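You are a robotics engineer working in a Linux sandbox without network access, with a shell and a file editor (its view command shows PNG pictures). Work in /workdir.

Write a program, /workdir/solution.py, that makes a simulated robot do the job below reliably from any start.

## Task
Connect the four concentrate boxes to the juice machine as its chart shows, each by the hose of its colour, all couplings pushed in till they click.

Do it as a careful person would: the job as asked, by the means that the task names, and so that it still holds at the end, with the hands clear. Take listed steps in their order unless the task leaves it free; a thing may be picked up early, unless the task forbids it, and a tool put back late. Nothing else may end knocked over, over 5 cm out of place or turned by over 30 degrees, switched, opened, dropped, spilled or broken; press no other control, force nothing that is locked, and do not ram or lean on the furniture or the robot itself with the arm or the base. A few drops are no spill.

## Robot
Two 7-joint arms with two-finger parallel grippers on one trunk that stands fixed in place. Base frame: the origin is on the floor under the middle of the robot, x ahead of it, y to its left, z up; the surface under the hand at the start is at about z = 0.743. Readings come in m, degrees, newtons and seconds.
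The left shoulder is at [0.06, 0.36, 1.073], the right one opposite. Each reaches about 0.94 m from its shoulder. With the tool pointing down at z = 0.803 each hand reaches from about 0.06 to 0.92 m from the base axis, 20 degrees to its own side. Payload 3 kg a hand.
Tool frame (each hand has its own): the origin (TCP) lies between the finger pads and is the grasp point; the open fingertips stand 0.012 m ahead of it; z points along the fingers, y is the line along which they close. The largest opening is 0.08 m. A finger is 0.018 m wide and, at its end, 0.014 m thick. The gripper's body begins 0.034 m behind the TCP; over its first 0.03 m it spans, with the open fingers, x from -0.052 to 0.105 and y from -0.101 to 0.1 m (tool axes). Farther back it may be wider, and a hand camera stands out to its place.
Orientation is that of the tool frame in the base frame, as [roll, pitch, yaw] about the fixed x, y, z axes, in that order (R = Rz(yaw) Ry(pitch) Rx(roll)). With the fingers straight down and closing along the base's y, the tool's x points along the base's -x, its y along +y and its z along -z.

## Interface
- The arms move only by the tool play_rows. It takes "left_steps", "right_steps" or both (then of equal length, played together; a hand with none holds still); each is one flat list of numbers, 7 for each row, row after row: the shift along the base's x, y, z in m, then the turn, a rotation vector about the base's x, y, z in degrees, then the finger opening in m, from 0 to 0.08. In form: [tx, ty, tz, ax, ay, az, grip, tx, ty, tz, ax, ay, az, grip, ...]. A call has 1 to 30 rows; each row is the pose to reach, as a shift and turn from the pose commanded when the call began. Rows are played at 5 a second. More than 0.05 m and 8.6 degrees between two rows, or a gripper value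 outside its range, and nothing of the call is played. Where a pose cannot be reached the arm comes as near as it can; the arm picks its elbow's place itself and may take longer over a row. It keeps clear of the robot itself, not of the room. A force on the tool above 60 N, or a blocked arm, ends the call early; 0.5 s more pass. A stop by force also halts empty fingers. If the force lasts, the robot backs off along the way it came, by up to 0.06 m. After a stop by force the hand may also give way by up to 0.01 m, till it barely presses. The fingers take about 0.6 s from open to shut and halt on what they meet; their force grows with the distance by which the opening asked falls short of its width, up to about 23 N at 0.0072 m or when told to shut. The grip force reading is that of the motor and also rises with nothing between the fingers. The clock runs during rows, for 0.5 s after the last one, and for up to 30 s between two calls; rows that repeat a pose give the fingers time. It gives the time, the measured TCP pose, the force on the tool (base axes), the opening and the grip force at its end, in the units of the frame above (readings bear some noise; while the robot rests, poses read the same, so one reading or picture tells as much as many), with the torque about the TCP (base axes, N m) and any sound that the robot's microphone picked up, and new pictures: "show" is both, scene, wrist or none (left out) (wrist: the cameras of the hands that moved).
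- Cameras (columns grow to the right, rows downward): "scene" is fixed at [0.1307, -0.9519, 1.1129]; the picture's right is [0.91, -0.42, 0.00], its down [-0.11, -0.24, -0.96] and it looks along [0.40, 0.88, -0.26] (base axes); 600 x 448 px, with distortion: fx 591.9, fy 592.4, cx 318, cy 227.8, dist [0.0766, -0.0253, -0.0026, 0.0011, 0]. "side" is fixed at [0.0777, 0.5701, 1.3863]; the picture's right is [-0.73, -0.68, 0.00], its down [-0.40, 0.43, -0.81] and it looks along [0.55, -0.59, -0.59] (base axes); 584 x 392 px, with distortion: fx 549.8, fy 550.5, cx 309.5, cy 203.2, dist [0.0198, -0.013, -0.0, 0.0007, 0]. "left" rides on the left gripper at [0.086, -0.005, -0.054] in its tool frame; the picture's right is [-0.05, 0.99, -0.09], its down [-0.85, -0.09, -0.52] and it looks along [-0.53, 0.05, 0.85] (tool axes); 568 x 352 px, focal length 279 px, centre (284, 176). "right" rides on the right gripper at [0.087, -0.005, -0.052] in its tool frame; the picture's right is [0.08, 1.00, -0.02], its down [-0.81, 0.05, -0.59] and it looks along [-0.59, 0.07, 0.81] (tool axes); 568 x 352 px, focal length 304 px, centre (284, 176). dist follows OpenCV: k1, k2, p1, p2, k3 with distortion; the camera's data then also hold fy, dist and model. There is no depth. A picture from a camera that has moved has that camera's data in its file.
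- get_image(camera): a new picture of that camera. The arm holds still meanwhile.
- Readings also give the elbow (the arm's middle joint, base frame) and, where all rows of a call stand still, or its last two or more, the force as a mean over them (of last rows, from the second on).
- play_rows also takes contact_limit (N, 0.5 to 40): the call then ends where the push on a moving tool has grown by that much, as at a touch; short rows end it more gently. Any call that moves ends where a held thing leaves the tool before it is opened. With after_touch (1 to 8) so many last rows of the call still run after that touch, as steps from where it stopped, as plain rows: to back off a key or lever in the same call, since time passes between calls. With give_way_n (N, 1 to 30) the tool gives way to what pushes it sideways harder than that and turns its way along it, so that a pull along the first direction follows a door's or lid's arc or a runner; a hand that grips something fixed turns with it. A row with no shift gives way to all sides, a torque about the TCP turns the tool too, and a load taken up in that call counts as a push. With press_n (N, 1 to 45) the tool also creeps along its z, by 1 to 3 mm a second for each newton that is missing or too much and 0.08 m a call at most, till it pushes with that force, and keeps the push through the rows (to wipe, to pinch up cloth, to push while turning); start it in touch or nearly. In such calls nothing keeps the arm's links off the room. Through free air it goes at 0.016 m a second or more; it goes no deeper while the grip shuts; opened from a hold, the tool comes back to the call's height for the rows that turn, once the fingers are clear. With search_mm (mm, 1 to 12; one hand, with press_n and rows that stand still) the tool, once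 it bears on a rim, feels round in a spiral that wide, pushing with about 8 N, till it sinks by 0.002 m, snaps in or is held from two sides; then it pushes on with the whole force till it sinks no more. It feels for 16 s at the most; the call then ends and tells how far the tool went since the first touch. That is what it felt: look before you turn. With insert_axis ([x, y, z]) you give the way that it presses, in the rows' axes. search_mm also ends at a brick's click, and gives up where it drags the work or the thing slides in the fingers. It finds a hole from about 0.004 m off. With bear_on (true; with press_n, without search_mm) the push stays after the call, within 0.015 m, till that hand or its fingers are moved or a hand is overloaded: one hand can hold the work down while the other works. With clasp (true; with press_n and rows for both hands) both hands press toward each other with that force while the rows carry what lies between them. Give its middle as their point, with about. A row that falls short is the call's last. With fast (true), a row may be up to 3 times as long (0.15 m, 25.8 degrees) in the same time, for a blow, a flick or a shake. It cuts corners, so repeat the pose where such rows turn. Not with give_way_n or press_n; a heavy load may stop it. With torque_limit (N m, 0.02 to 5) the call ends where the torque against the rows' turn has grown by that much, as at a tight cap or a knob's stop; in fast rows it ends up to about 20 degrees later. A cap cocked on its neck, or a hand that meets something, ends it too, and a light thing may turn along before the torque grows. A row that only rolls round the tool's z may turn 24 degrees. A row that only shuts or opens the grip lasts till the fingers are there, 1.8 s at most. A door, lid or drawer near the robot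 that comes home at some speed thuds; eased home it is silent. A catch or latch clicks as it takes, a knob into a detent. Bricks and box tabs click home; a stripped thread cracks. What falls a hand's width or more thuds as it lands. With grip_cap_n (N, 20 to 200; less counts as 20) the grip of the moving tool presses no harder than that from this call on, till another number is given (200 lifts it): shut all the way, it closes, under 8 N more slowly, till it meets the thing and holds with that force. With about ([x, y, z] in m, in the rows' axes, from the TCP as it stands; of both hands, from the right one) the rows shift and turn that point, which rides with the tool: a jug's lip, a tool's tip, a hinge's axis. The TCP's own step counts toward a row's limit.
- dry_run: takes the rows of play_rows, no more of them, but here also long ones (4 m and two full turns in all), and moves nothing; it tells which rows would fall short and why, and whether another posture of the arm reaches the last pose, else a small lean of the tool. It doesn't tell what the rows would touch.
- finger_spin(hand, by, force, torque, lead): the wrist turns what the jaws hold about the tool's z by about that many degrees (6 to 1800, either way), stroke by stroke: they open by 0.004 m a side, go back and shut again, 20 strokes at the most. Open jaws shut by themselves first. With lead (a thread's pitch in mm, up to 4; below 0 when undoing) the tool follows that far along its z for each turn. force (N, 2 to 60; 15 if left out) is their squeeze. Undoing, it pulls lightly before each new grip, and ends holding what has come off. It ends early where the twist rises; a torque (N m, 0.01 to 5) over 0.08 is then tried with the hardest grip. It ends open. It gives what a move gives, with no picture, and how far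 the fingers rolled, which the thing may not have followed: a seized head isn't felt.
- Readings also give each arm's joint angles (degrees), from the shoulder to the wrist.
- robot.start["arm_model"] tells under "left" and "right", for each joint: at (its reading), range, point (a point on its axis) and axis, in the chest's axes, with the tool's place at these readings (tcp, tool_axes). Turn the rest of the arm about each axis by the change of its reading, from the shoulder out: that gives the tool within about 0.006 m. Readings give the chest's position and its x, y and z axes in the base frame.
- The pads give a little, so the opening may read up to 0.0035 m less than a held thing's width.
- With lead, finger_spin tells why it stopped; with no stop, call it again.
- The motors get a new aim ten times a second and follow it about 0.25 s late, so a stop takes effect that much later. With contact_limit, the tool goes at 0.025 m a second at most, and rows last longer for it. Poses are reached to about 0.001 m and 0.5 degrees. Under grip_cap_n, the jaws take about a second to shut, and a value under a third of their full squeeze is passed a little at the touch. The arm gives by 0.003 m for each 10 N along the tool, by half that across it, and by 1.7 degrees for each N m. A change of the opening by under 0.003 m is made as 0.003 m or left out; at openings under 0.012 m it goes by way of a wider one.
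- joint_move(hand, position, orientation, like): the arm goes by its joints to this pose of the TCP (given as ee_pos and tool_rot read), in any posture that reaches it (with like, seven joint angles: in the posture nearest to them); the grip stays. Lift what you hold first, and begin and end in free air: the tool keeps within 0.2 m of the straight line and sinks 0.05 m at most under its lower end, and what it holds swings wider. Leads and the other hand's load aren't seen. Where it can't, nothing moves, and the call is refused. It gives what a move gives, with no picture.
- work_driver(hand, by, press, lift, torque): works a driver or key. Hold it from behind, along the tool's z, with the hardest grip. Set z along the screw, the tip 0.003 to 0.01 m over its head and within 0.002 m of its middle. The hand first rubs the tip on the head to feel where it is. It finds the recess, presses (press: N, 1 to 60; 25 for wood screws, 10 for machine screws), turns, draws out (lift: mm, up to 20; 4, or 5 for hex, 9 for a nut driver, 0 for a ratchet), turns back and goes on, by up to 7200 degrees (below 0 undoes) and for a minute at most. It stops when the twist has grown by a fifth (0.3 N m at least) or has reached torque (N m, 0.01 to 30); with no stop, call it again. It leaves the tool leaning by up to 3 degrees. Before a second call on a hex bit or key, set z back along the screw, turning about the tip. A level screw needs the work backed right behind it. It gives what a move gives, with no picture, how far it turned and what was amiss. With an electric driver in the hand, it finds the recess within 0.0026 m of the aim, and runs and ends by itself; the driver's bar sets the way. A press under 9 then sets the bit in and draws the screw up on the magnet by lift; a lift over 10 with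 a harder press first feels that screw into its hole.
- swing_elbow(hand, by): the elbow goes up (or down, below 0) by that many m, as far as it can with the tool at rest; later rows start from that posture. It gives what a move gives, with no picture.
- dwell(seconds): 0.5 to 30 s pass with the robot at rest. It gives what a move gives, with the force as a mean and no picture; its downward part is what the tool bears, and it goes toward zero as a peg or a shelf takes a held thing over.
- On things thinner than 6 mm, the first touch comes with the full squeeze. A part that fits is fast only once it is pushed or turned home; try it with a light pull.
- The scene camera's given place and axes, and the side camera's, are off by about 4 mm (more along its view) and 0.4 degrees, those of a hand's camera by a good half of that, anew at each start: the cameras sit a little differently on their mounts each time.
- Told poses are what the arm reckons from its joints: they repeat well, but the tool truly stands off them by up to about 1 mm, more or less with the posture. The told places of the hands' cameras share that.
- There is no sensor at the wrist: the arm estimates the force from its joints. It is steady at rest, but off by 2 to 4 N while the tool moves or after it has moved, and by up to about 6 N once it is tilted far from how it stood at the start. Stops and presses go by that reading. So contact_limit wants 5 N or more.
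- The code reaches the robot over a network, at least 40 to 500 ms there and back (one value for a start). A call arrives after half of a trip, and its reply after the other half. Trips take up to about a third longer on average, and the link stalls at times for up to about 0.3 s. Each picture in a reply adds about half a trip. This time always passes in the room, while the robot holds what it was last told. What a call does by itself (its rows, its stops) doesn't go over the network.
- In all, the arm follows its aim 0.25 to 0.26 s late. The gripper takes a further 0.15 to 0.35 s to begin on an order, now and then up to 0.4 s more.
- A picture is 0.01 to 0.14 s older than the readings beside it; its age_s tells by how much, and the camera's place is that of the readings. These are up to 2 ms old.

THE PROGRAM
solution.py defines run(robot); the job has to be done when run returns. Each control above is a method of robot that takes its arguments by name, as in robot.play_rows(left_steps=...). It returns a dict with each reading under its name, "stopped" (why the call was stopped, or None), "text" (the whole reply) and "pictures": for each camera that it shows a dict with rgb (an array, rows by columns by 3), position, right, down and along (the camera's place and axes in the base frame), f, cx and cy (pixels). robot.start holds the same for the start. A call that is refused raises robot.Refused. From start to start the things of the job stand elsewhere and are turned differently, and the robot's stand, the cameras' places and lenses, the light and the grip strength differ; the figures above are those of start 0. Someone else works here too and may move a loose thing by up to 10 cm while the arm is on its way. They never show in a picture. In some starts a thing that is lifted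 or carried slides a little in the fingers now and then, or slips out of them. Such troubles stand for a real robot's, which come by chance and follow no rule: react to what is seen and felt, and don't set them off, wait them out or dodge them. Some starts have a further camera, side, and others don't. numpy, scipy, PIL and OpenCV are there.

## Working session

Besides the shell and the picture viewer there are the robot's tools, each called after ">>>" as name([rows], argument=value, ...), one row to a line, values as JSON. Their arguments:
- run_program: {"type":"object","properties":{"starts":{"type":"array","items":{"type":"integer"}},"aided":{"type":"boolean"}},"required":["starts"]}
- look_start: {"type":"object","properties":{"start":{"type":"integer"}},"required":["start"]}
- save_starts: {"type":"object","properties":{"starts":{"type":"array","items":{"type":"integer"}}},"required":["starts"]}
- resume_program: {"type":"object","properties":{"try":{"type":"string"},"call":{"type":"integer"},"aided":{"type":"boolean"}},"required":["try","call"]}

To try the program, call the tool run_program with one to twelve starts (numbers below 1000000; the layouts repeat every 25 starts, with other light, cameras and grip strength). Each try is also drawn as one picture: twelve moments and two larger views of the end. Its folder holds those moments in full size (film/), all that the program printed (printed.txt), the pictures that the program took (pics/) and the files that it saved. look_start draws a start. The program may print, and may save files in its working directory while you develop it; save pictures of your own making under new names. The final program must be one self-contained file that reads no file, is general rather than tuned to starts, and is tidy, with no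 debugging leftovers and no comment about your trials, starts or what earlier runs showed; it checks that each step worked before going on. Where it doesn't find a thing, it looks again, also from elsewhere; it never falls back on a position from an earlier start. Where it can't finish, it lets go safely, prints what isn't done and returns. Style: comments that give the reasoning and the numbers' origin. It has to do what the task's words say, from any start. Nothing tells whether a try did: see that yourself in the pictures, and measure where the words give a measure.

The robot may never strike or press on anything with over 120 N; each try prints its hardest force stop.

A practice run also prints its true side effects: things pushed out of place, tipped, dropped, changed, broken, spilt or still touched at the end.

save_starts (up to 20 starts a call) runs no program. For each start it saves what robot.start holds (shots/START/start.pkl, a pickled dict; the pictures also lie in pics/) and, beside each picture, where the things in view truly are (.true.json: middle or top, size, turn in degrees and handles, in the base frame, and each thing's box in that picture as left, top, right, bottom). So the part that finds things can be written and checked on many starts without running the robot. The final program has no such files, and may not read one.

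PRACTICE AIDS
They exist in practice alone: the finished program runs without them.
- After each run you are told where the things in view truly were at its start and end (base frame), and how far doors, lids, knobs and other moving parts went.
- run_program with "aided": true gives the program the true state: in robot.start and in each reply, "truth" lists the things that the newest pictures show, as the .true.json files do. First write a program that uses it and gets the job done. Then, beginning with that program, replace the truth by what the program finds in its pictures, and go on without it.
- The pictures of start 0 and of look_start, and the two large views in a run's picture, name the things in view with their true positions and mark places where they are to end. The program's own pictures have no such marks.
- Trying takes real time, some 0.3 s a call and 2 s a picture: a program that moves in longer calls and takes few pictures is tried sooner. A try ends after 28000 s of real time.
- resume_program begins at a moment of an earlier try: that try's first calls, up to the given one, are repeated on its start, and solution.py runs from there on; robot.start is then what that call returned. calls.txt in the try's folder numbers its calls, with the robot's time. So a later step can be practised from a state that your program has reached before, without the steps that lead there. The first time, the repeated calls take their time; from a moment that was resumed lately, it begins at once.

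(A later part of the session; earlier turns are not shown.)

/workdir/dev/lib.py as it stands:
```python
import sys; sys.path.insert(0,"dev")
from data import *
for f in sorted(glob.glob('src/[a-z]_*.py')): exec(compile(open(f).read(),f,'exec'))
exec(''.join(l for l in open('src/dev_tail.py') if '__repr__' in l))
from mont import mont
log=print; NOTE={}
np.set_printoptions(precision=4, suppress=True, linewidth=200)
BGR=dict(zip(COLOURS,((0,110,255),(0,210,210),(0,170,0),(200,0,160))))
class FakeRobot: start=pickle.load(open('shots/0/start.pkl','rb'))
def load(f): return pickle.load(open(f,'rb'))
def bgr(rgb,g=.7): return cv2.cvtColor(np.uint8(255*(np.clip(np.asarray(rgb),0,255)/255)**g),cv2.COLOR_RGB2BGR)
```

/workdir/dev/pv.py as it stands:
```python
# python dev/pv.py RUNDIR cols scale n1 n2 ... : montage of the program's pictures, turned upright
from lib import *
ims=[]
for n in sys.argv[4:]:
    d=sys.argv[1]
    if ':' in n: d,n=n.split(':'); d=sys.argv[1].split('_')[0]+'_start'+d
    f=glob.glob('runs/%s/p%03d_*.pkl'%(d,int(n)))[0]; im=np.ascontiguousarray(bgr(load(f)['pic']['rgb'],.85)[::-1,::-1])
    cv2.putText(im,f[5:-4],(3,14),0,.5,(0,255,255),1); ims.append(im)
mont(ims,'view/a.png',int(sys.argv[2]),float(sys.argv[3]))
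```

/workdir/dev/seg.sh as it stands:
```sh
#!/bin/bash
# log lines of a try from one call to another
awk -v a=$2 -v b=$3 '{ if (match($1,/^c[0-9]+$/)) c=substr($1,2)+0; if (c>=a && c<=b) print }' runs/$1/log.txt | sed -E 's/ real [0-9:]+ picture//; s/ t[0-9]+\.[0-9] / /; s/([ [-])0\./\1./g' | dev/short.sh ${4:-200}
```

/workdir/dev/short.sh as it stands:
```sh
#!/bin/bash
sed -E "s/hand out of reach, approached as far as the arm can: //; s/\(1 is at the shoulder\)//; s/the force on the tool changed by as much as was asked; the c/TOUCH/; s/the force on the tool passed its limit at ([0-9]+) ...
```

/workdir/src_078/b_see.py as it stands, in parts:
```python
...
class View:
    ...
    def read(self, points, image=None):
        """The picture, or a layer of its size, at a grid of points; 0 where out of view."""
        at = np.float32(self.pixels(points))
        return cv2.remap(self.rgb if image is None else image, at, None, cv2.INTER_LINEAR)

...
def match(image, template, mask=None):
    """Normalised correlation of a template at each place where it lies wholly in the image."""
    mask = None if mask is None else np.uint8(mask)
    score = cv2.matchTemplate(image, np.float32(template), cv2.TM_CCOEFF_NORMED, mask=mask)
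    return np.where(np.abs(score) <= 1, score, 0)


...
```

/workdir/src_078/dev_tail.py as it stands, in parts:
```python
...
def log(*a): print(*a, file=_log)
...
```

```bash
cd /workdir && dev/seg.sh 078_start2105 7 40 190; python dev/pv.py 078_start2105 4 .7 5 7 9 11
```

```text
 c7 p004_right
ports {'orange': np.int64(1),'yellow': np.int64(2),'green': np.int64(3),'purple': np.int64(0)}
 c8 l [-.2626 .2748 .4752] -0 17 -0 F [1.7,-1.5,-.6] g .08 J 22 5 63 17 
 c8 r [-.2622 -.2646 .4745] 0 17 0 F [.2,-.2,2.4] g .08 J 0 0 63 0 
 c9 p005_left
 c10 p006_right
boxes .95 h87 .031 .384 26 | .93 h137 -.003 .222 -5 | .96 h331 .039 -.241 2 | .92 h106 .006 -.424 51
plan orange z8* n23 > .080 .423 1 ; green z8* n16 > .054 .220 1
plan yellow z17 n20 > -.013 -.471 29 ; yellow z8* n33 > .075 -.389 -0 ; purple z8* n11 > .072 -.231 1
 c11 l [-.1298 .3507 .2496] -9 -0 -0 F [-.9,-1.7,-.4] g .04 J 17 -3 53 4 
 c11 r [-.3365 -.4423 .4519] -0 -0 -0 F [1.4,.5,.8] g .08 J -16 -8 81 -19 
 c12 l [-.0893 .344 .0802] -9 42 0 F [-1.8,-.7,.7] g .04 J -20 -15 -30 22 {cl11} 
 c13 l [-.0703 .3647 .0794] -13 42 0 F [-4.3,-1.7,-.3] g .04 J -15 -25 -29 23 {cl38} 
 c14 l [-.0538 .391 .0803] -20 42 -0 F [-5.8,-1.1,1.5] g .0397 J -6 -43 -27 25 {cl35} 
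 c15 l [-.0353 .4211 .0818] -28 42 1 F [-10.4,2.7,3.1] g .04 J 8 -71 -20 34 MISS .005 {cl34} 
 c16 l [-.0298 .4355 .0781] -35 42 0 F [-2.5,.9,2.1] g .04 J 8 -108 -26 65 {cl29} 
 c17 l [-.0494 .4344 .0778] -35 42 0 F [-.2,-1.5,-.7] g .04 J 14 -104 -22 57 
 c18 l [-.0617 .4427 .1015] -35 28 0 F [-.1,-1.9,.5] g .04 J 9 -157 -32 119 MISS .217 {cl7} ['left row 3 (row 3: joint 6,7 at its end ; short by .013 m and 7.0 degrees']
 c19 l [-.0641 .442 .1201] -35 29 1 F [-.3,-1.6,.8] g .04 J 9 -156 -32 118 {cl11} ['left row 2 (row 2: joint 6,7 at its end ; short by .021 m and 1.0 degrees']
 c20 r [-.3123 -.4318 .4361] -8 -0 0 F [1.8,.3,.1] g .0043 J -14 -6 78 -10 MISS .460 ['left row 1 (row 1: joint 6,7 at its end ; short by .01 m and 1.0 degrees)']
 c20 l [-.0842 .4554 .1398] -33 27 1 F [1.4,-.9,.1] g .04 J 7 -155 -32 119 MISS .466 ['left row 1 (row 1: joint 6,7 at its end ; short by .01 m and 1.0 degrees)']
 c21 r [-.3129 -.4318 .3102] -8 -0 -0 F [.9,.6,.5] g .0043 J -16 -7 58 -10 {cl7} 
 c22 l [-.0988 .442 .164 ] -31 27 1 F [-.1,-2.6,-.3] g .08 J 0 -150 -32 119 MISS .389 ['left row 1 (row 1: joint 6,7 at its end ; short by .011 m and 1.0 degrees']
 c22 r [-.3043 -.4037 .3374] -6 3 0 F [1.2,.9,1.0] g .08 J -13 -6 60 -8 MISS .199 ['left row 1 (row 1: joint 6,7 at its end ; short by .011 m and 1.0 degrees']
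 c23 l [-.1094 .4316 .179 ] -29 27 1 F [.4,-2.1,-.1] g .08 J -6 -146 -32 119 MISS .368 ['left row 1 (row 1: joint 6,7 at its end ; short by .022 m and 2.0 degrees']
 c23 r [-.2954 -.3764 .3648] -5 5 -0 F [.6,.3,.6] g .08 J -10 -5 61 -6 MISS .160 ['left row 1 (row 1: joint 6,7 at its end ; short by .022 m and 2.0 degrees']
 untwist right [-10.8 -5.5]
 c24 r [-.2625 -.2662 .4736] -0 17 0 F [.4,.5,1.5] g .08 J 1 1 63 -1 
 c25 p007_left
 c26 p008_right
boxes .96 h332 .039 -.241 2 | .92 h105 .006 -.424 51
 c27 l [-.1159 .4305 .1885] -28 27 2 F [-.5,-.4,2.0] g .08 J -10 -144 -32 119 MISS .400 ['left row 1 (row 1: joint 6,7 at its end ; short by .03 m and 2.0 degrees)']
 c27 r [-.276 -.2384 .4952] -0 17 -0 F [.4,.9,.7] g .08 J 3 1 66 1 MISS .071 ['left row 1 (row 1: joint 6,7 at its end ; short by .03 m and 2.0 degrees)']
 c28 l [-.1215 .428 .1972] -28 27 2 F [-.5,-2.1,.2] g .08 J -12 -144 -32 119 MISS .390 ['left row 1 (row 1: joint 6,7 at its end ; short by .034 m and 3.0 degrees']
 c28 r [-.2885 -.2115 .5143] -0 17 0 F [1.2,.5,.7] g .08 J 6 2 70 4 MISS .036 ['left row 1 (row 1: joint 6,7 at its end ; short by .034 m and 3.0 degrees']
 untwist right [6. 2.6]
 c29 r [-.3024 -.1846 .5346] -0 17 0 F [.9,.5,.1] g .08 J -1 -5 74 14 
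 c30 p009_left
 c31 p010_right
boxes .66 h85 .080 .392 -1 | .45 h383 .544 .284 -13 | .96 h332 .039 -.241 2 | .92 h105 .007 -.423 51
 c32 l [-.1257 .4221 .2036] -27 27 2 F [.1,-.7,.5] g .08 J -17 -141 -32 119 MISS .399 ['left row 1 (row 1: joint 6,7 at its end ; short by .031 m and 2.0 degrees']
 c32 r [-.2849 -.2247 .5295] -0 17 0 F [.8,.8,1.1] g .08 J -5 -6 72 10 MISS .132 ['left row 1 (row 1: joint 6,7 at its end ; short by .031 m and 2.0 degrees']
 c33 l [-.1299 .4159 .211 ] -26 28 2 F [-.4,-.3,.3] g .08 J -20 -140 -32 119 MISS .389 ['left row 1 (row 1: joint 6,7 at its end ; short by .034 m and 3.0 degrees']
 c33 r [-.2678 -.2655 .5248] -0 17 0 F [1.0,.2,.5] g .08 J -9 -7 71 5 MISS .088 ['left row 1 (row 1: joint 6,7 at its end ; short by .034 m and 3.0 degrees']
 untwist right [-9.5 -7.2]
 c34 r [-.2323 -.3453 .5147] -0 17 0 F [.7,.3,-.5] g .08 J 2 5 68 -14 
 c35 p011_left
 c36 p012_right
boxes .64 h85 .083 .395 0 | .96 h331 .039 -.241 2 | .93 h105 .006 -.424 51
 c37 l [-.1298 .4162 .2108] -27 28 2 F [.6,-.4,.2] g .08 J -20 -140 -32 119 
 c38 r [-.2323 -.3449 .5147] 0 17 0 F [.7,.3,-.5] g .08 J 2 5 67 -14 
```

View /workdir/view/a.png

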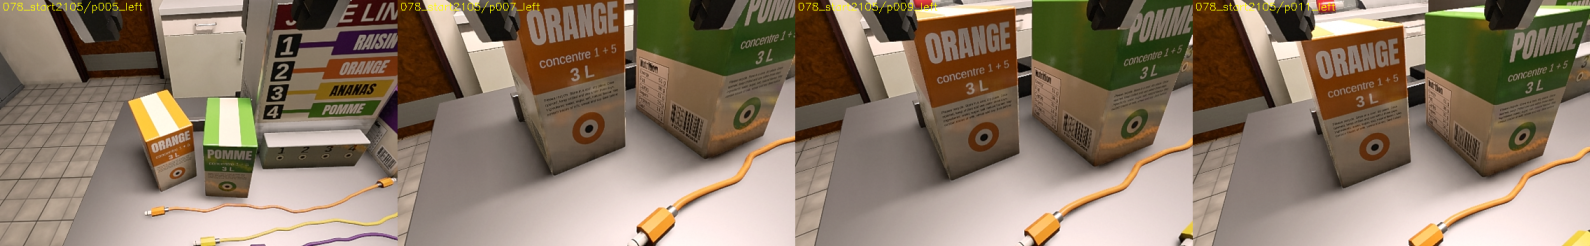

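```bash
cd /workdir && dev/seg.sh 078_start2106 466 480 175 | grep -v " r \[" | grep -v "^ hold"; echo; grep -h "at its end" runs/07[2348]_*/log.txt runs/069_*/log.txt | grep -oE "joint [0-9, ]+ at" | sort | uniq -c; python - <<'E'
import pickle,numpy as np
m=pickle.load(open('/workdir/shots/0/start.pkl','rb'))['arm_model']
for h in m:
    if h in('left','right'): print(h,m[h]['range'],m[h]['at'])
E
```

```text
 c466 l [-.1012 .3137 .2506] 8 -0 0 F [-1.1,.0,1.6] g .0397 J -6 0 52 12 
 c467 l [-.0591 .3193 .1101] 8 42 -0 F [-1.6,-.6,1.4] g .0397 J -32 -5 -25 29 {cl11} 
 c468 l [-.0471 .3441 .1092] 4 42 0 F [-3.2,-1.7,2.2] g .0394 J -28 -13 -27 28 {cl38} 
 c469 l [-.044 .3765 .1105] -2 42 -0 F [-17.7,-4.1,3.5] g .0394 J -20 -29 -28 28 MISS .005 {cl36} 
 c470 l [-.0442 .3801 .1095] -4 42 0 F [-.5,.6,2.1] g .0397 J -19 -32 -28 28 {cl21} TOUCH 
 c471 l [-.0474 .4155 .1104] -13 42 0 F [-14.5,.7,3.5] g .0394 J -7 -54 -28 30 MISS .005 {cl38} 
 c472 l [-.0375 .4453 .1112] -24 42 -0 F [-5.9,.0,5.6] g .0394 J 8 -94 -25 51 {cl25} 
 c473 l [-.0319 .4766 .109 ] -33 42 0 F [-1.7,-.6,1.4] g .0397 J 12 -122 -32 70 {cl32} 
 c474 l [-.0327 .4838 .1094] -34 42 0 F [-1.2,-1.5,2.6] g .0397 J 19 -135 -32 78 {cl38} 
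 c475 l [-.0521 .4833 .1096] -34 42 0 F [1.4,-.7,-.3] g .0397 J 22 -133 -30 75 
 c476 l [-.0602 .4869 .1227] -34 34 1 F [-1.5,-.3,2.6] g .0397 J 27 -163 -32 105 MISS .198 {cl7} ['left row 2 (row 2: joint 5,6 at its end ; short by .011 m and 6.0 degrees']
 c477 l [-.0618 .485 .1414] -34 34 1 F [-.9,-.7,1.1] g .0397 J 27 -161 -32 106 {cl11} ['left row 2 (row 2: joint 5,6 at its end ; short by .021 m and 1.0 degrees']
 c478 l [-.1181 .4271 .2328] -25 30 1 F [-.8,.2,2.2] g .0797 J 13 -153 -32 118 MISS .320 ['left row 3 (row 3: joint 6,7 at its end ; short by .01 m and 1.0 degrees)']
 c479 l [-.1238 .421 .2402] -24 29 1 F [1.8,-.4,2.3] g .0797 J 10 -152 -32 119 MISS .309 ['left row 1 (row 1: joint 6,7 at its end ; short by .029 m and 3.0 degrees']
 untwist right [-3.2 -1.4]

      2 joint 5, 6 at
    151 joint 6, 7 at
left [[-164.0, 164.0], [-99.0, 99.0], [-164.0, 164.0], [6.0, 174.0], [-164.0, 164.0], [-33.0, 179.0], [-209.0, 119.0]] [13.22, 13.56, 5.64, 105.71, -1.52, 60.8, 19.45]
right [[-164.0, 164.0], [-99.0, 99.0], [-164.0, 164.0], [6.0, 174.0], [-164.0, 164.0], [-33.0, 179.0], [-209.0, 119.0]] [-3.93, -12.76, -0.45, 127.39, -0.12, 65.38, -4.35]
```

```bash
cd /workdir && S=.0028 python dev/top.py 078_start2106 2 17 4
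```

```text
(no output)
```

View /workdir/view/a.png

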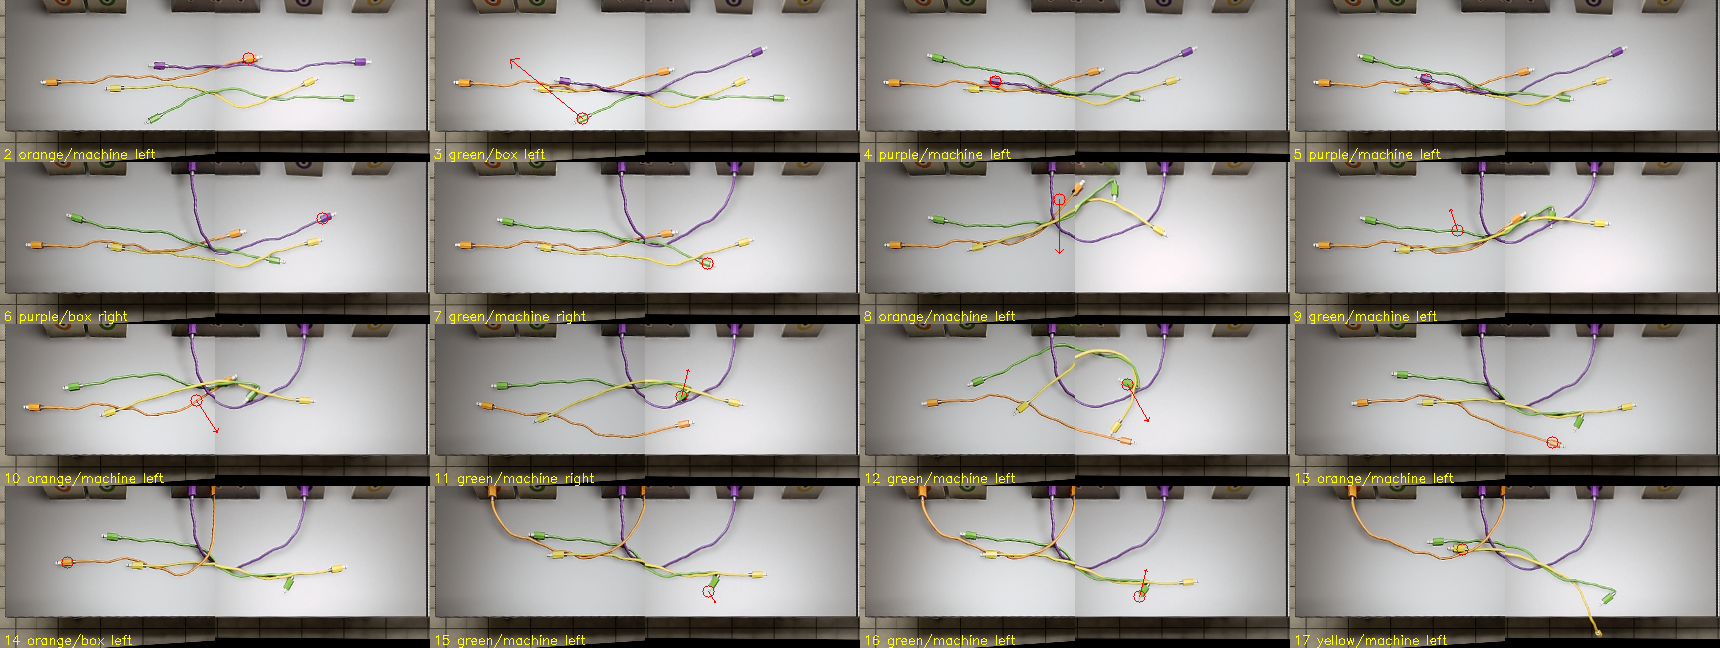

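```bash
cd /workdir && cat > dev/ins.py <<'E'
import sys,glob,re,collections
C=collections.Counter(); F=[]
for d in sorted(sum((glob.glob('runs/%s_start*'%r) for r in sys.argv[1:]),[])):
    raised=0; dep=[]; c0=0
    for l in open(d+'/log.txt'):
        m=re.match(r'\s+c(\d+) ',l)
        if m: c=int(m[1])
        if l.startswith('GRIP'): raised=0; dep=[]; c0=c; plan=float(l.split()[4])
        m=re.match(r'NOTE raised(\d+)',l)
        if m: raised=int(m[1])
        if l.startswith('NOTE regrip'): dep.append('RE')
        m=re.match(r'\s+depth \[(.*?)\]',l)
        if m: dep.append('/'.join('%.0f'%(1000*float(x)) for x in m[1].split()))
        m=re.match(r'plug (\w+)/(\w+) (\w+)',l)
        if m:
            C[m[2],'raised' if plan>.018 else 'flat',m[3]]+=1
            if m[3]=='NONE': F.append('%s c%d %s%s r%d %s'%(d[5:].replace('_start','_'),c0,m[1][0],m[2][0],raised,' '.join(dep)))
for k in sorted(C): print(k,C[k])
print('\n'.join(F))
E
python dev/ins.py 068 069 072 073 074 078
```

```text
('box', 'flat', 'CLICK') 240
('box', 'flat', 'NONE') 12
('box', 'raised', 'CLICK') 36
('box', 'raised', 'NONE') 9
('machine', 'flat', 'CLICK') 127
('machine', 'flat', 'NONE') 1
('machine', 'raised', 'CLICK') 155
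('machine', 'raised', 'NONE') 36
068_2025 c219 pm r0 7/-0/4 7/0/3 10/-0/-0 12/0/-0 13/0/-1 14/0/-2 14/0/-2 14/0/-2 RE -10/1/6
068_2025 c316 ob r0 15/-4/-5 15/-6/-6 14/-6/-4 16/-9/-4 RE
068_2025 c382 om r5 0/4/5 0/5/5 0/8/9 0/9/8
068_2026 c167 om r4 
068_2026 c267 pm r5 0/-1/11 0/-1/7 0/-2/14 0/-1/6
068_2026 c419 gm r5 
068_2026 c452 gm r4 
068_2028 c113 yb r5 
068_2031 c174 om r5 
068_2031 c196 om r7 7/3/0 11/5/2 16/4/2 21/5/3 26/5/3 RE
068_2035 c266 ym r6 
068_2035 c290 ym r5 
069_2034 c135 om r5 5/-5/5 7/-6/4 10/-4/4 14/-4/3 18/-4/4 23/-4/4 24/-5/2 RE
069_2040 c141 om r6 12/-2/9 14/-2/6 18/-4/8 22/-3/7 25/-4/7 RE
069_2040 c203 ym r4 17/0/5 20/0/5 24/-1/4 RE
069_2040 c262 ob r0 1/-4/-0 5/-6/-0 16/-5/-5 16/-5/-4 15/-5/-2 15/-6/-1 15/-6/-1 RE
069_2040 c448 pb r0 11/-5/-3 14/-4/-2 19/-5/-3 23/-5/-3 25/-6/-2 RE
069_2040 c497 pb r0 5/6/-6 8/7/-2 9/13/-3 13/16/0 16/17/-0 20/15/-0 21/14/-1 22/16/-0 RE
069_2040 c538 pb r0 4/5/6 6/6/1 9/12/1 12/15/3 17/14/2 20/15/1 21/15/2 RE
069_2044 c384 gb r0 7/-0/6 8/0/1 8/-2/-0 10/0/-0 11/0/-0 12/1/-0 13/1/-0 14/-0/-0 15/-1/-0 RE -5/-1/-0 -4/0/-1 -4/0/-1 -4/-0/-1
069_2044 c447 gb r5 4/0/-3 6/3/-2 6/1/-7 7/3/-3 7/3/-1 7/4/-1 7/3/-1 RE
069_2050 c143 gm r6 3/-2/7 3/-7/4 5/-2/8 8/-3/8 12/-4/6 14/-3/6 14/-3/6 15/-4/6 15/-2/5 RE
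069_2050 c232 om r5 -1/5/8 -1/7/7 -1/5/13 0/5/6
069_2050 c291 om r7 
069_2050 c316 om r6 
069_2051 c253 ym r5 2/5/3 3/6/1 5/10/6 10/11/7 13/10/6 18/11/7 22/11/6 26/12/6 RE
072_2071 c285 ob r0 8/5/-2 8/7/-2 8/8/3 9/8/2
072_2071 c413 pb r0 14/-3/2 14/-3/1 14/-6/-1 16/-6/-2 18/-6/-2 19/-6/-3 20/-6/-3 22/-6/-3 23/-5/-3 RE 0/-3/-0 0/-4/-1 1/-4/-1 1/-3/-1
072_2073 c268 gb r8 
072_2080 c212 pm r4 
072_2081 c747 gb r0 
072_2081 c772 gb r0 
072_2081 c797 gb r4 
072_2081 c818 gb r4 
072_2081 c840 gb r4 
073_2012 c247 ym r5 
073_2012 c270 gm r6 2/-0/-1 2/-0/-1 7/-0/-3 8/-1/-1 10/-1/2 13/-1/2 16/-1/3 17/-1/4 18/-1/4 RE -8/-2/1 -7/-2/1 -7/-2/0 -7/-1/0
073_2012 c323 gm r5 3/4/8 3/5/7 3/3/14 3/0/7
073_2068 c455 ob r5 
073_2081 c407 pb r8 
073_2085 c540 pb r6 4/7/7 4/8/6 4/7/13 5/7/7
074_2087 c151 ym r5 -0/-11/4 -1/-11/2 -0/-8/-1 -0/-7/-2 -0/-7/-2 -0/-6/-1 -0/-6/-0 RE
074_2090 c181 om r5 4/7/1 4/8/-0 5/7/6 5/8/6
074_2091 c262 gb r0 16/-0/-1 18/-0/-1 21/-0/-0 23/1/-2 24/1/-1 RE 2/0/-1 3/0/-1 3/1/-1 3/0/-1
074_2094 c214 om r8 
074_2097 c165 ym r6 
074_2097 c190 ym r5 
074_2097 c212 ym r4 
078_2098 c286 ym r7 
078_2098 c310 ym r6 
078_2101 c313 gm r7 
078_2102 c254 yb r0 10/1/1 10/1/0 11/2/2 13/1/-0
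078_2106 c111 om r4 5/4/2 5/5/2 5/6/7 6/5/6
078_2106 c228 gm r4 -1/-3/6 -2/-4/4 1/-4/2 2/-3/2 2/-3/2 3/-3/2 6/-3/3 7/-2/3 8/-2/3 RE
078_2106 c447 ym r6 
078_2107 c163 pm r4 
078_2107 c201 pm r6 -3/-3/8 -5/-2/4 -5/-3/6 -4/-2/5 -4/-2/5 -4/-2/6 -3/-2/6 -3/-3/6 RE
078_2108 c180 pm r5 2/2/12 1/2/5 2/4/9 2/2/7 4/2/6 5/3/7 5/3/6 6/3/7 6/3/6 RE
```

```bash
cd /workdir; grep -l OVER_HOSE src_0*/f_grip.py src_0*/*.py 2>/dev/null | cut -d/ -f1 | sort -u | head -3; for a in "078_start2098 290 297" "078_start2101 316 322" "078_start2107 166 172" "074_start2097 168 174" "074_start2094 217 223" "078_start2106 450 456"; do echo "== $a"; dev/seg.sh $a 130 | grep -vE "g .0799|g .0797|^ hold|g .08 "; done
```

```text
src_062
src_064
src_068
== 078_start2098 290 297
 c290 r [-.19 .1536 .0232] 75 30 -0 F [1.6,.5,6.9] g .0198 J 32 -1 5 -55 
NOTE raised7
 c291 r [-.1984 .1286 .0909] 75 4 -0 F [2.3,2.4,-.4] g .0196 J 13 -8 37 -37 {cl11} TOUCH 
plug yellow/machine NONE
 c292 r [-.1917 .1418 .0997] 78 -1 1 F [-2.7,-.3,-.4] g .018 J 12 -10 45 -38 {cl11} TOUCH 
 c293 r [-.1908 .143 .1008] 78 0 -0 F [-.5,-.5,-.5] g .0178 J 12 -10 44 -37 {cl11} TOUCH 
 c294 r [-.1984 .1255 .1004] 75 0 -0 F [4.8,4.0,-2.9] g .0187 J 11 -10 41 -36 {cl11} 
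 c295 r [-.1933 .1528 .0409] 75 29 0 F [-1.5,-1.6,1.4] g .0174 J 32 0 7 -55 {cl11} 
 c296 r [-.1923 .1533 .0227] 75 30 0 F [-1.9,-.5,1.6] g .0174 J 32 0 6 -57 {cl7} TOUCH 
 c297 r [-.1927 .1532 .0227] 75 30 0 F [-1.8,-.6,1.4] g .0174 J 32 0 6 -57 {cl7} TOUCH 
== 078_start2101 316 322
 c316 r [-.2057 -.2788 .0216] -100 30 -0 F [2.3,-1.5,1.0] g .042 J -50 19 28 106 {cl7} 
 c317 r [-.2043 -.2791 .0234] -100 30 1 F [5.5,-2.5,8.5] g .0187 J -50 19 28 106 
NOTE raised7
 c318 r [-.1212 -.1171 .0961] -16 -0 -0 F [1.3,-1.6,-3.2] g .0175 J -27 22 32 20 {cl11} TOUCH 
plug green/machine NONE
 c319 r [-.174 -.166 .102] -84 0 0 F [1.7,-.9,-2.3] g .0173 J -42 30 28 79 {cl11} 
 c320 r [-.1692 -.1975 .0408] -85 30 0 F [-.3,-.7,-.9] g .0173 J -51 16 30 101 {cl11} 
 c321 r [-.17 -.1976 .0231] -85 30 0 F [-.2,-.8,-1.0] g .0172 J -49 17 28 101 {cl7} TOUCH 
 c322 r [-.1701 -.1973 .0226] -85 30 0 F [.6,.2,-.3] g .0172 J -49 17 28 101 {cl7} TOUCH 
== 078_start2107 166 172
 c166 r [-.1633 .2918 .0212] 99 30 0 F [-.3,-.8,2.8] g .0342 J 24 11 29 -75 {cl7} 
 c167 r [-.1633 .292 .0204] 99 30 0 F [6.4,-.5,7.4] g .0175 J 24 11 28 -75 
NOTE raised4
 c168 r [-.1579 .2747 .0824] 99 10 -0 F [3.7,2.2,.6] g .0194 J 10 0 45 -58 {cl11} TOUCH 
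plug purple/machine NONE
 c169 r [-.1734 .3243 .101 ] 85 -0 0 F [.5,1.0,-.8] g .0184 J 3 -3 64 -36 {cl11} 
 c170 r [-.1699 .3542 .0404] 85 30 -0 F [1.7,-2.2,-.9] g .0204 J 20 7 24 -53 {cl11} 
 c171 r [-.1695 .3547 .0221] 84 30 0 F [.6,-.4,-.5] g .0204 J 20 7 23 -53 {cl7} TOUCH 
 c172 r [-.1706 .3548 .0209] 85 30 -0 F [1.3,-2.0,-1.3] g .0206 J 20 7 23 -53 {cl7} TOUCH 
== 074_start2097 168 174
 c168 r [-.1708 .1168 .0201] 81 30 0 F [.6,.1,-.5] g .0342 J 34 -1 0 -56 {cl7} 
 c169 r [-.1703 .1165 .0219] 81 30 -0 F [1.0,.4,2.9] g .0174 J 34 -1 0 -56 
NOTE raised6
 c170 r [-.1171 -.0006 .0981] 17 0 1 F [5.3,3.4,-4.6] g .0171 J 0 1 35 9 {cl11} TOUCH 
plug yellow/machine NONE
 c171 r [-.1704 .0477 .0997] 85 -0 -0 F [7.3,1.4,-2.9] g .0171 J 13 -10 34 -42 {cl11} 
 c172 r [-.1733 .0795 .0419] 85 30 -0 F [.5,-.3,1.7] g .0174 J 39 3 3 -67 {cl11} 
 c173 r [-.1701 .0798 .0221] 85 30 -0 F [-1.0,1.1,2.1] g .0171 J 37 2 2 -67 {cl7} TOUCH 
 c174 r [-.1699 .0797 .0222] 85 30 -0 F [-1.0,1.1,.9] g .0171 J 37 2 2 -67 {cl7} TOUCH 
== 074_start2094 217 223
 c217 r [-.1274 -.0797 .0273] -80 30 1 F [2.5,-1.1,-1.5] g .0383 J -44 11 46 109 {cl7} TOUCH 
 c218 r [-.1273 -.0795 .0228] -80 30 -0 F [4.3,-.2,3.4] g .0386 J -46 15 47 107 {cl7} 
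 c219 r [-.1247 -.0792 .0243] -80 30 0 F [9.3,-1.7,4.1] g .0205 J -46 15 47 107 
NOTE raised8
 c220 r [-.129 -.0783 .048 ] -80 29 -0 F [2.9,-1.1,-2.5] g .0198 J -47 15 48 106 {cl11} TOUCH 
plug orange/machine NONE
 c221 r [-.128 -.0627 .0842] -80 8 0 F [3.8,-4.2,-6.5] g .0201 J -40 25 42 94 {cl11} TOUCH 
 c222 r [-.1243 -.061 .0944] -81 2 1 F [7.9,-5.2,-8.3] g .0201 J -37 30 40 89 {cl11} TOUCH 
 c223 r [-.1221 -.062 .0997] -81 0 0 F [7.2,-2.9,-10.4] g .0201 J -36 30 42 88 {cl11} TOUCH 
== 078_start2106 450 456
 c450 l [-.1478 .1182 .0456] 77 30 -0 F [.8,-1.1,-.6] g .0387 J -34 -7 42 118 {cl11} 
 c451 l [-.1489 .1176 .0211] 77 30 -0 F [.8,-1.2,2.8] g .0384 J -43 10 40 108 {cl7} 
 c452 l [-.1492 .1178 .0216] 77 30 0 F [-.1,-.9,2.1] g .0195 J -43 10 40 108 
NOTE raised6
 c453 l [-.0808 -.0283 .0843] 0 15 -0 F [1.0,2.3,2.6] g .0054 J -23 13 27 29 {cl11} ['heard: thud,thud,thud,thud']
 c454 l [-.059 -.0285 .0698] -0 30 0 F [-.9,2.2,.7] g .0054 J -30 11 10 36 {cl11} 
plug yellow/machine NONE
 c455 l [-.1721 .0215 .1009] 85 0 0 F [.2,-2.0,-.2] g .0054 J -35 29 40 100 {cl11} 
 c456 l [-.17 .0515 .0408] 85 30 -0 F [-.5,-.5,1.6] g .0054 J -49 19 54 113 {cl11} 
```

```bash
cd /workdir && cat > dev/ins2.py <<'E'
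import sys,glob,re,collections,numpy as np
R=[]; seq=collections.Counter()
for d in sorted(sum((glob.glob('runs/%s_start*'%r) for r in sys.argv[1:]),[])):
    last={}; end=None
    for l in open(d+'/log.txt'):
        m=re.match(r'\s+c(\d+) t\S+ \w \[(.*?)\] .* F \[(.*?)\] g (\S+)',l)
        if m: F=np.array([float(x) for x in m[3].split(',')]); g=float(m[4]); z=float(m[2].split()[2])
        m=re.match(r'NEXT (\S+)',l)
        if m: end=m[1]
        m=re.match(r"closer \S+ \['(\S+) \S+ \S+ (\S+?)'",l)
        if m: score,head=float(m[1]),float(m[2])
        if l.startswith('GRIP'):
            w=l.split(); plan=float(w[4]); skew=(float(w[5][1:])-head+180)%360-180
            kind='rake' if 'rake' in l else ('free-over' if plan>.018 else 'free') if '->' in l else 'raised' if plan>.018 else 'flat'
            if last.get(end,'').startswith('free') and 'machine' in end: seq[last[end],kind]+=1
            last[end]=kind
        if l.startswith('take failed'): seq[last[end],'TAKE']+=1; last[end]=''
        if l.startswith('NOTE raised'): rec=(g,np.linalg.norm(F),z,abs(skew),score)
        m=re.match(r'plug (\w+)/(\w+) (\w+)',l)
        if m and plan>.018 and plan<.03: R.append((*rec,m[3]=='NONE'))
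R=np.array(R)
for k,(name,bins) in enumerate([('gap',[0,.0172,.0176,.0185,.02,.03]),('F',[0,2.5,4,6,9,99]),('z',[0,.0195,.0205,.0215,.0225,.03]),('skew',[0,5,15,99]),('score',[0,.7,.8,.87,1])]):
    print(name,' | '.join('<%g: %d/%d'%(hi,R[(R[:,k]>=lo)&(R[:,k]<hi),-1].sum(),((R[:,k]>=lo)&(R[:,k]<hi)).sum()) for lo,hi in zip(bins,bins[1:])))
print(sorted(seq.items()))
E
python dev/ins2.py 062 064 068 069 072 073 074 078
```

```text
gap <0.0172: 15/131 | <0.0176: 15/118 | <0.0185: 14/34 | <0.02: 9/13 | <0.03: 4/5
F <2.5: 17/110 | <4: 11/78 | <6: 14/78 | <9: 7/25 | <99: 8/10
z <0.0195: 0/0 | <0.0205: 11/39 | <0.0215: 23/200 | <0.0225: 14/49 | <0.03: 9/13
skew <5: 42/254 | <15: 10/31 | <99: 5/16
score <0.7: 7/10 | <0.8: 11/19 | <0.87: 9/34 | <1: 30/238
[(('flat', 'TAKE'), 3), (('free', 'TAKE'), 19), (('free', 'flat'), 37), (('free', 'free'), 7), (('free', 'free-over'), 2), (('free', 'raised'), 10), (('free', 'rake'), 4), (('free-over', 'TAKE'), 7), (('free-over', 'flat'), 6), (('free-over', 'free'), 4), (('free-over', 'free-over'), 1), (('free-over', 'raised'), 3), (('free-over', 'rake'), 2), (('raised', 'TAKE'), 18), (('rake', 'TAKE'), 8)]
```

```bash
cd /workdir && dev/seg.sh 078_start2102 259 272 190; grep -n "OVER\|force on" runs/078_start2102/log.txt | cut -c1-200 | head -3; python - <<'E'
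import glob,re
# forearm roll just before each withdrawal from a leaning pose, and after it
rows=[]
for d in sorted(glob.glob('/workdir/runs/0[67][0-9]_start*')):
    try: L=open(d+'/log.txt').read().splitlines()
    except Exception: continue
    prev={}
    for l in L:
        m=re.match(r"\s+c(\d+) t\S+ (\w) \[(.*?)\] (\S+) (\S+) \S+ F .* g (\S+) J (\S+) (\S+) (\S+) (\S+)",l)
        if m:
            p=prev.get(m[2])
            if p and float(p[5])>38 and float(m[5])<36 and abs(int(p[8]))>50: rows.append((abs(int(p[8])),int(p[9]),int(m[8]),int(m[9])))
            prev[m[2]]=m
print(sorted(rows))
E
```

```text
 c259 r [-.089 -.4125 .0921] -2 8 0 F [-1.4,-.8,.6] g .017 J 11 -6 20 -14 {cl11} 
 c260 r [-.0559 -.4138 .0704] -2 30 -0 F [-.8,-.6,.9] g .017 J 20 -5 -12 -21 {cl11} 
 c261 r [-.0555 -.4134 .0583] -2 30 -0 F [.3,-1.3,2.2] g .017 J 19 -4 -13 -21 {cl11} 
 c262 r [-.04 -.4148 .0578] -2 30 -0 F [-1.1,-.1,.1] g .017 J 18 -4 -11 -21 {cl7} TOUCH 
 c263 r [-.0296 -.4134 .0573] -2 29 1 F [-2.7,.1,1.6] g .017 J 18 -4 -9 -20 {pr18,se6} SANK; the comm ['went: [.0075,-.0013,.0]']
 depth [.0102 .0012 .0008] False slack .0000
 c264 r [-.0297 -.4133 .0566] -2 30 0 F [-9.7,1.1,2.7] g .017 J 18 -4 -11 -20 
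 depth [.0101 .0013 .0001] False slack .0006
 c265 r [-.029 -.4129 .0584] -3 27 -0 F [.9,-1.0,-2.5] g .017 J 15 -2 -7 -19 {pr18,se6} SANK; the comm ['went: [.0008,.0004,.002]']
 depth [.0109 .0017 .0019] False slack .0000
 c266 r [-.0268 -.4135 .0564] -1 33 -1 F [-.3,1.9,-.4] g .0 J 19 -4 -15 -22 OVER112
 depth [ .0131 .0011 -.0001] False slack .0006
 c267 p041_right
 c268 r [-.0278 -.4144 .0547] -1 32 0 F [-1.0,1.9,.0] g .0 J 21 -5 -13 -22 
 c269 r [-.0543 -.415 .055 ] -1 32 0 F [.6,.1,1.0] g .0 J 22 -7 -16 -23 
plug yellow/box NONE
 c270 r [-.0546 -.4145 .0551] -1 32 0 F [.4,-.3,1.1] g .0339 J 21 -6 -16 -23 
 c271 r [-.103 -.4123 .1111] -1 -1 1 F [2.0,.9,-2.8] g .0339 J 9 -6 33 -15 {cl11} TOUCH 
 c272 r [-.1025 -.4121 .1143] -1 -0 0 F [1.9,2.0,-4.0] g .0339 J 9 -6 33 -15 {cl7} TOUCH 
NOTE hooked
24:  c13 t37.6 l [-0.0595  0.4102  0.0789] -32 42 -0 F [-2.6, 1.3, 0.2] g 0.0397 J 44 18 -15 -62  {'contact_limit': 23} the force on the tool changed by as much as was asked; the c 
26:  c15 t44.5 l [-0.0587  0.4488  0.0788] -41 42 -0 F [1.2, -0.2, -1.8] g 0.04 J 47 9 -5 -69  {'contact_limit': 18} the force on the tool changed by as much as was asked; the c 
61:  c42 t160.2 r [-0.0374 -0.2901  0.1745] 14 7 -0 F [-5.2, 0.3, 3.2] g 0.0045 J -5 6 32 -26  {'contact_limit': 11} the force on the tool passed its limit at 60 N (the readings 
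[(51, -28, 20, 65), (52, -8, -25, 70), (52, -8, -17, 62), (52, 0, 5, 66), (52, 7, 32, 75), (53, -7, -20, 63), (53, 26, 6, 69), (54, 27, 6, 69), (54, 44, 1, 61), (55, -28, -20, 64), (55, -6, -19, 63), (55, 53, 2, 57), (56, 26, 0, 58), (56, 46, 2, 61), (57, -25, -22, 65), (57, -13, -17, 68), (57, 49, 3, 61), (57, 49, 3, 61), (58, 38, 0, 57), (58, 58, -3, 56), (58, 58, 0, 55), (59, 54, 2, 58), (60, 40, 0, 58), (60, 47, 0, 57), (60, 48, 0, 57), (60, 60, 0, 56), (61, 47, 0, 57), (61, 53, 2, 57), (62, 44, 2, 60), (62, 56, -4, 56), (63, 40, 0, 59), (64, 41, 0, 58), (65, -21, -25, 67), (65, 40, 0, 58), (66, 24, 1, 58), (67, 57, 1, 56), (68, 8, -37, 69), (70, 54, -5, 57), (71, 53, -8, 58), (72, 50, -7, 57), (72, 52, -9, 57), (72, 63, 11, 59), (73, 28, 1, 58), (73, 53, 6, 46), (75, 28, 1, 58), (75, 30, 1, 58), (81, 12, 3, 62), (82, 25, 2, 59), (83, 39, -1, 58), (85, 25, 2, 60), (86, 9, 4, 60), (87, 12, 3, 61), (88, 8, 3, 60), (88, 11, 3, 60), (88, 21, 1, 60), (89, 10, 3, 60), (90, 42, 19, 65), (92, 15, 3, 59), (92, 27, 1, 59), (93, 10, 1, 59), (94, 12, 2, 59), (97, 14, 0, 58), (103, 1, 0, 57), (104, -22, -157, -32), (107, 17, -1, 56), (107, 17, -1, 57), (108, 27, 1, 57), (119, 13, -2, 58), (120, 13, -2, 58), (121, 13, -2, 58), (124, 20, 0, 57), (127, 13, 0, 57), (128, 13, -2, 57), (129, 13, 0, 57), (133, -30, -163, -32), (133, 12, 0, 57), (144, 3, 21, 64), (145, -1, 31, 68), (145, 3, 24, 64)]
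```

```bash
cd /workdir && python dev/pv.py 078_start2102 3 1 40 41 43; grep -E "^boxes" runs/078_start2102/log.txt | cut -d'|' -f3- | tail -5; grep -hE "passed its limit at (7|8|9|1[0-9])[0-9] N" -B3 runs/07[348]_start*/log.txt | grep -E "passed|depth" | sed -E 's/the force on the tool passed its limit//; s/ \(the read.*//' | cut -c1-150
```

```text
 0.95 h330 0.068 -0.272 4 | 0.90 h105 0.083 -0.418 -2
 0.95 h330 0.068 -0.272 4 | 0.90 h105 0.076 -0.489 -12
 0.95 h331 0.068 -0.272 4 | 0.91 h104 0.013 -0.448 3
 0.95 h331 0.069 -0.272 4 | 0.90 h105 0.074 -0.434 5
 0.95 h330 0.075 -0.270 3 | 0.90 h105 0.083 -0.436 6
  depth [ 0.0169  0.0026 -0.0018] False slack 0.0001
  depth [0.021  0.0029 0.0007] False slack 0.0001
  c427 t1553.6 r [-0.0197 -0.4215  0.0557] -0 34 0 F [-2.3, -1.3, -1.9] g 0.0174 J 25 47 -16 -58    at 76 N
  depth [ 0.0087 -0.0044 -0.0012] False slack 0.0000
  depth [ 0.0114 -0.0064 -0.0006] False slack 0.0005
  c503 t1647.8 l [-0.0241  0.3989  0.0558] 0 34 0 F [2.3, 3.7, -3.4] g 0.017 J -7 10 3 0    at 74 N
  depth [ 0.014   0.0051 -0.0015] False slack 0.0000
  depth [0.0163 0.0053 0.0001] False slack 0.0000
  c413 t1497.4 r [-0.023  -0.2898  0.0565] -0 32 0 F [-1.9, -0.4, -0.3] g 0.0174 J 5 2 -2 -9    at 76 N
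  depth [0.0101 0.0013 0.0001] False slack 0.0006
  depth [0.0109 0.0017 0.0019] False slack 0.0000
  c266 t985.2 r [-0.0268 -0.4135  0.0564] -1 33 -1 F [-0.3, 1.9, -0.4] g 0.0 J 19 -4 -15 -22    at 112 N
```

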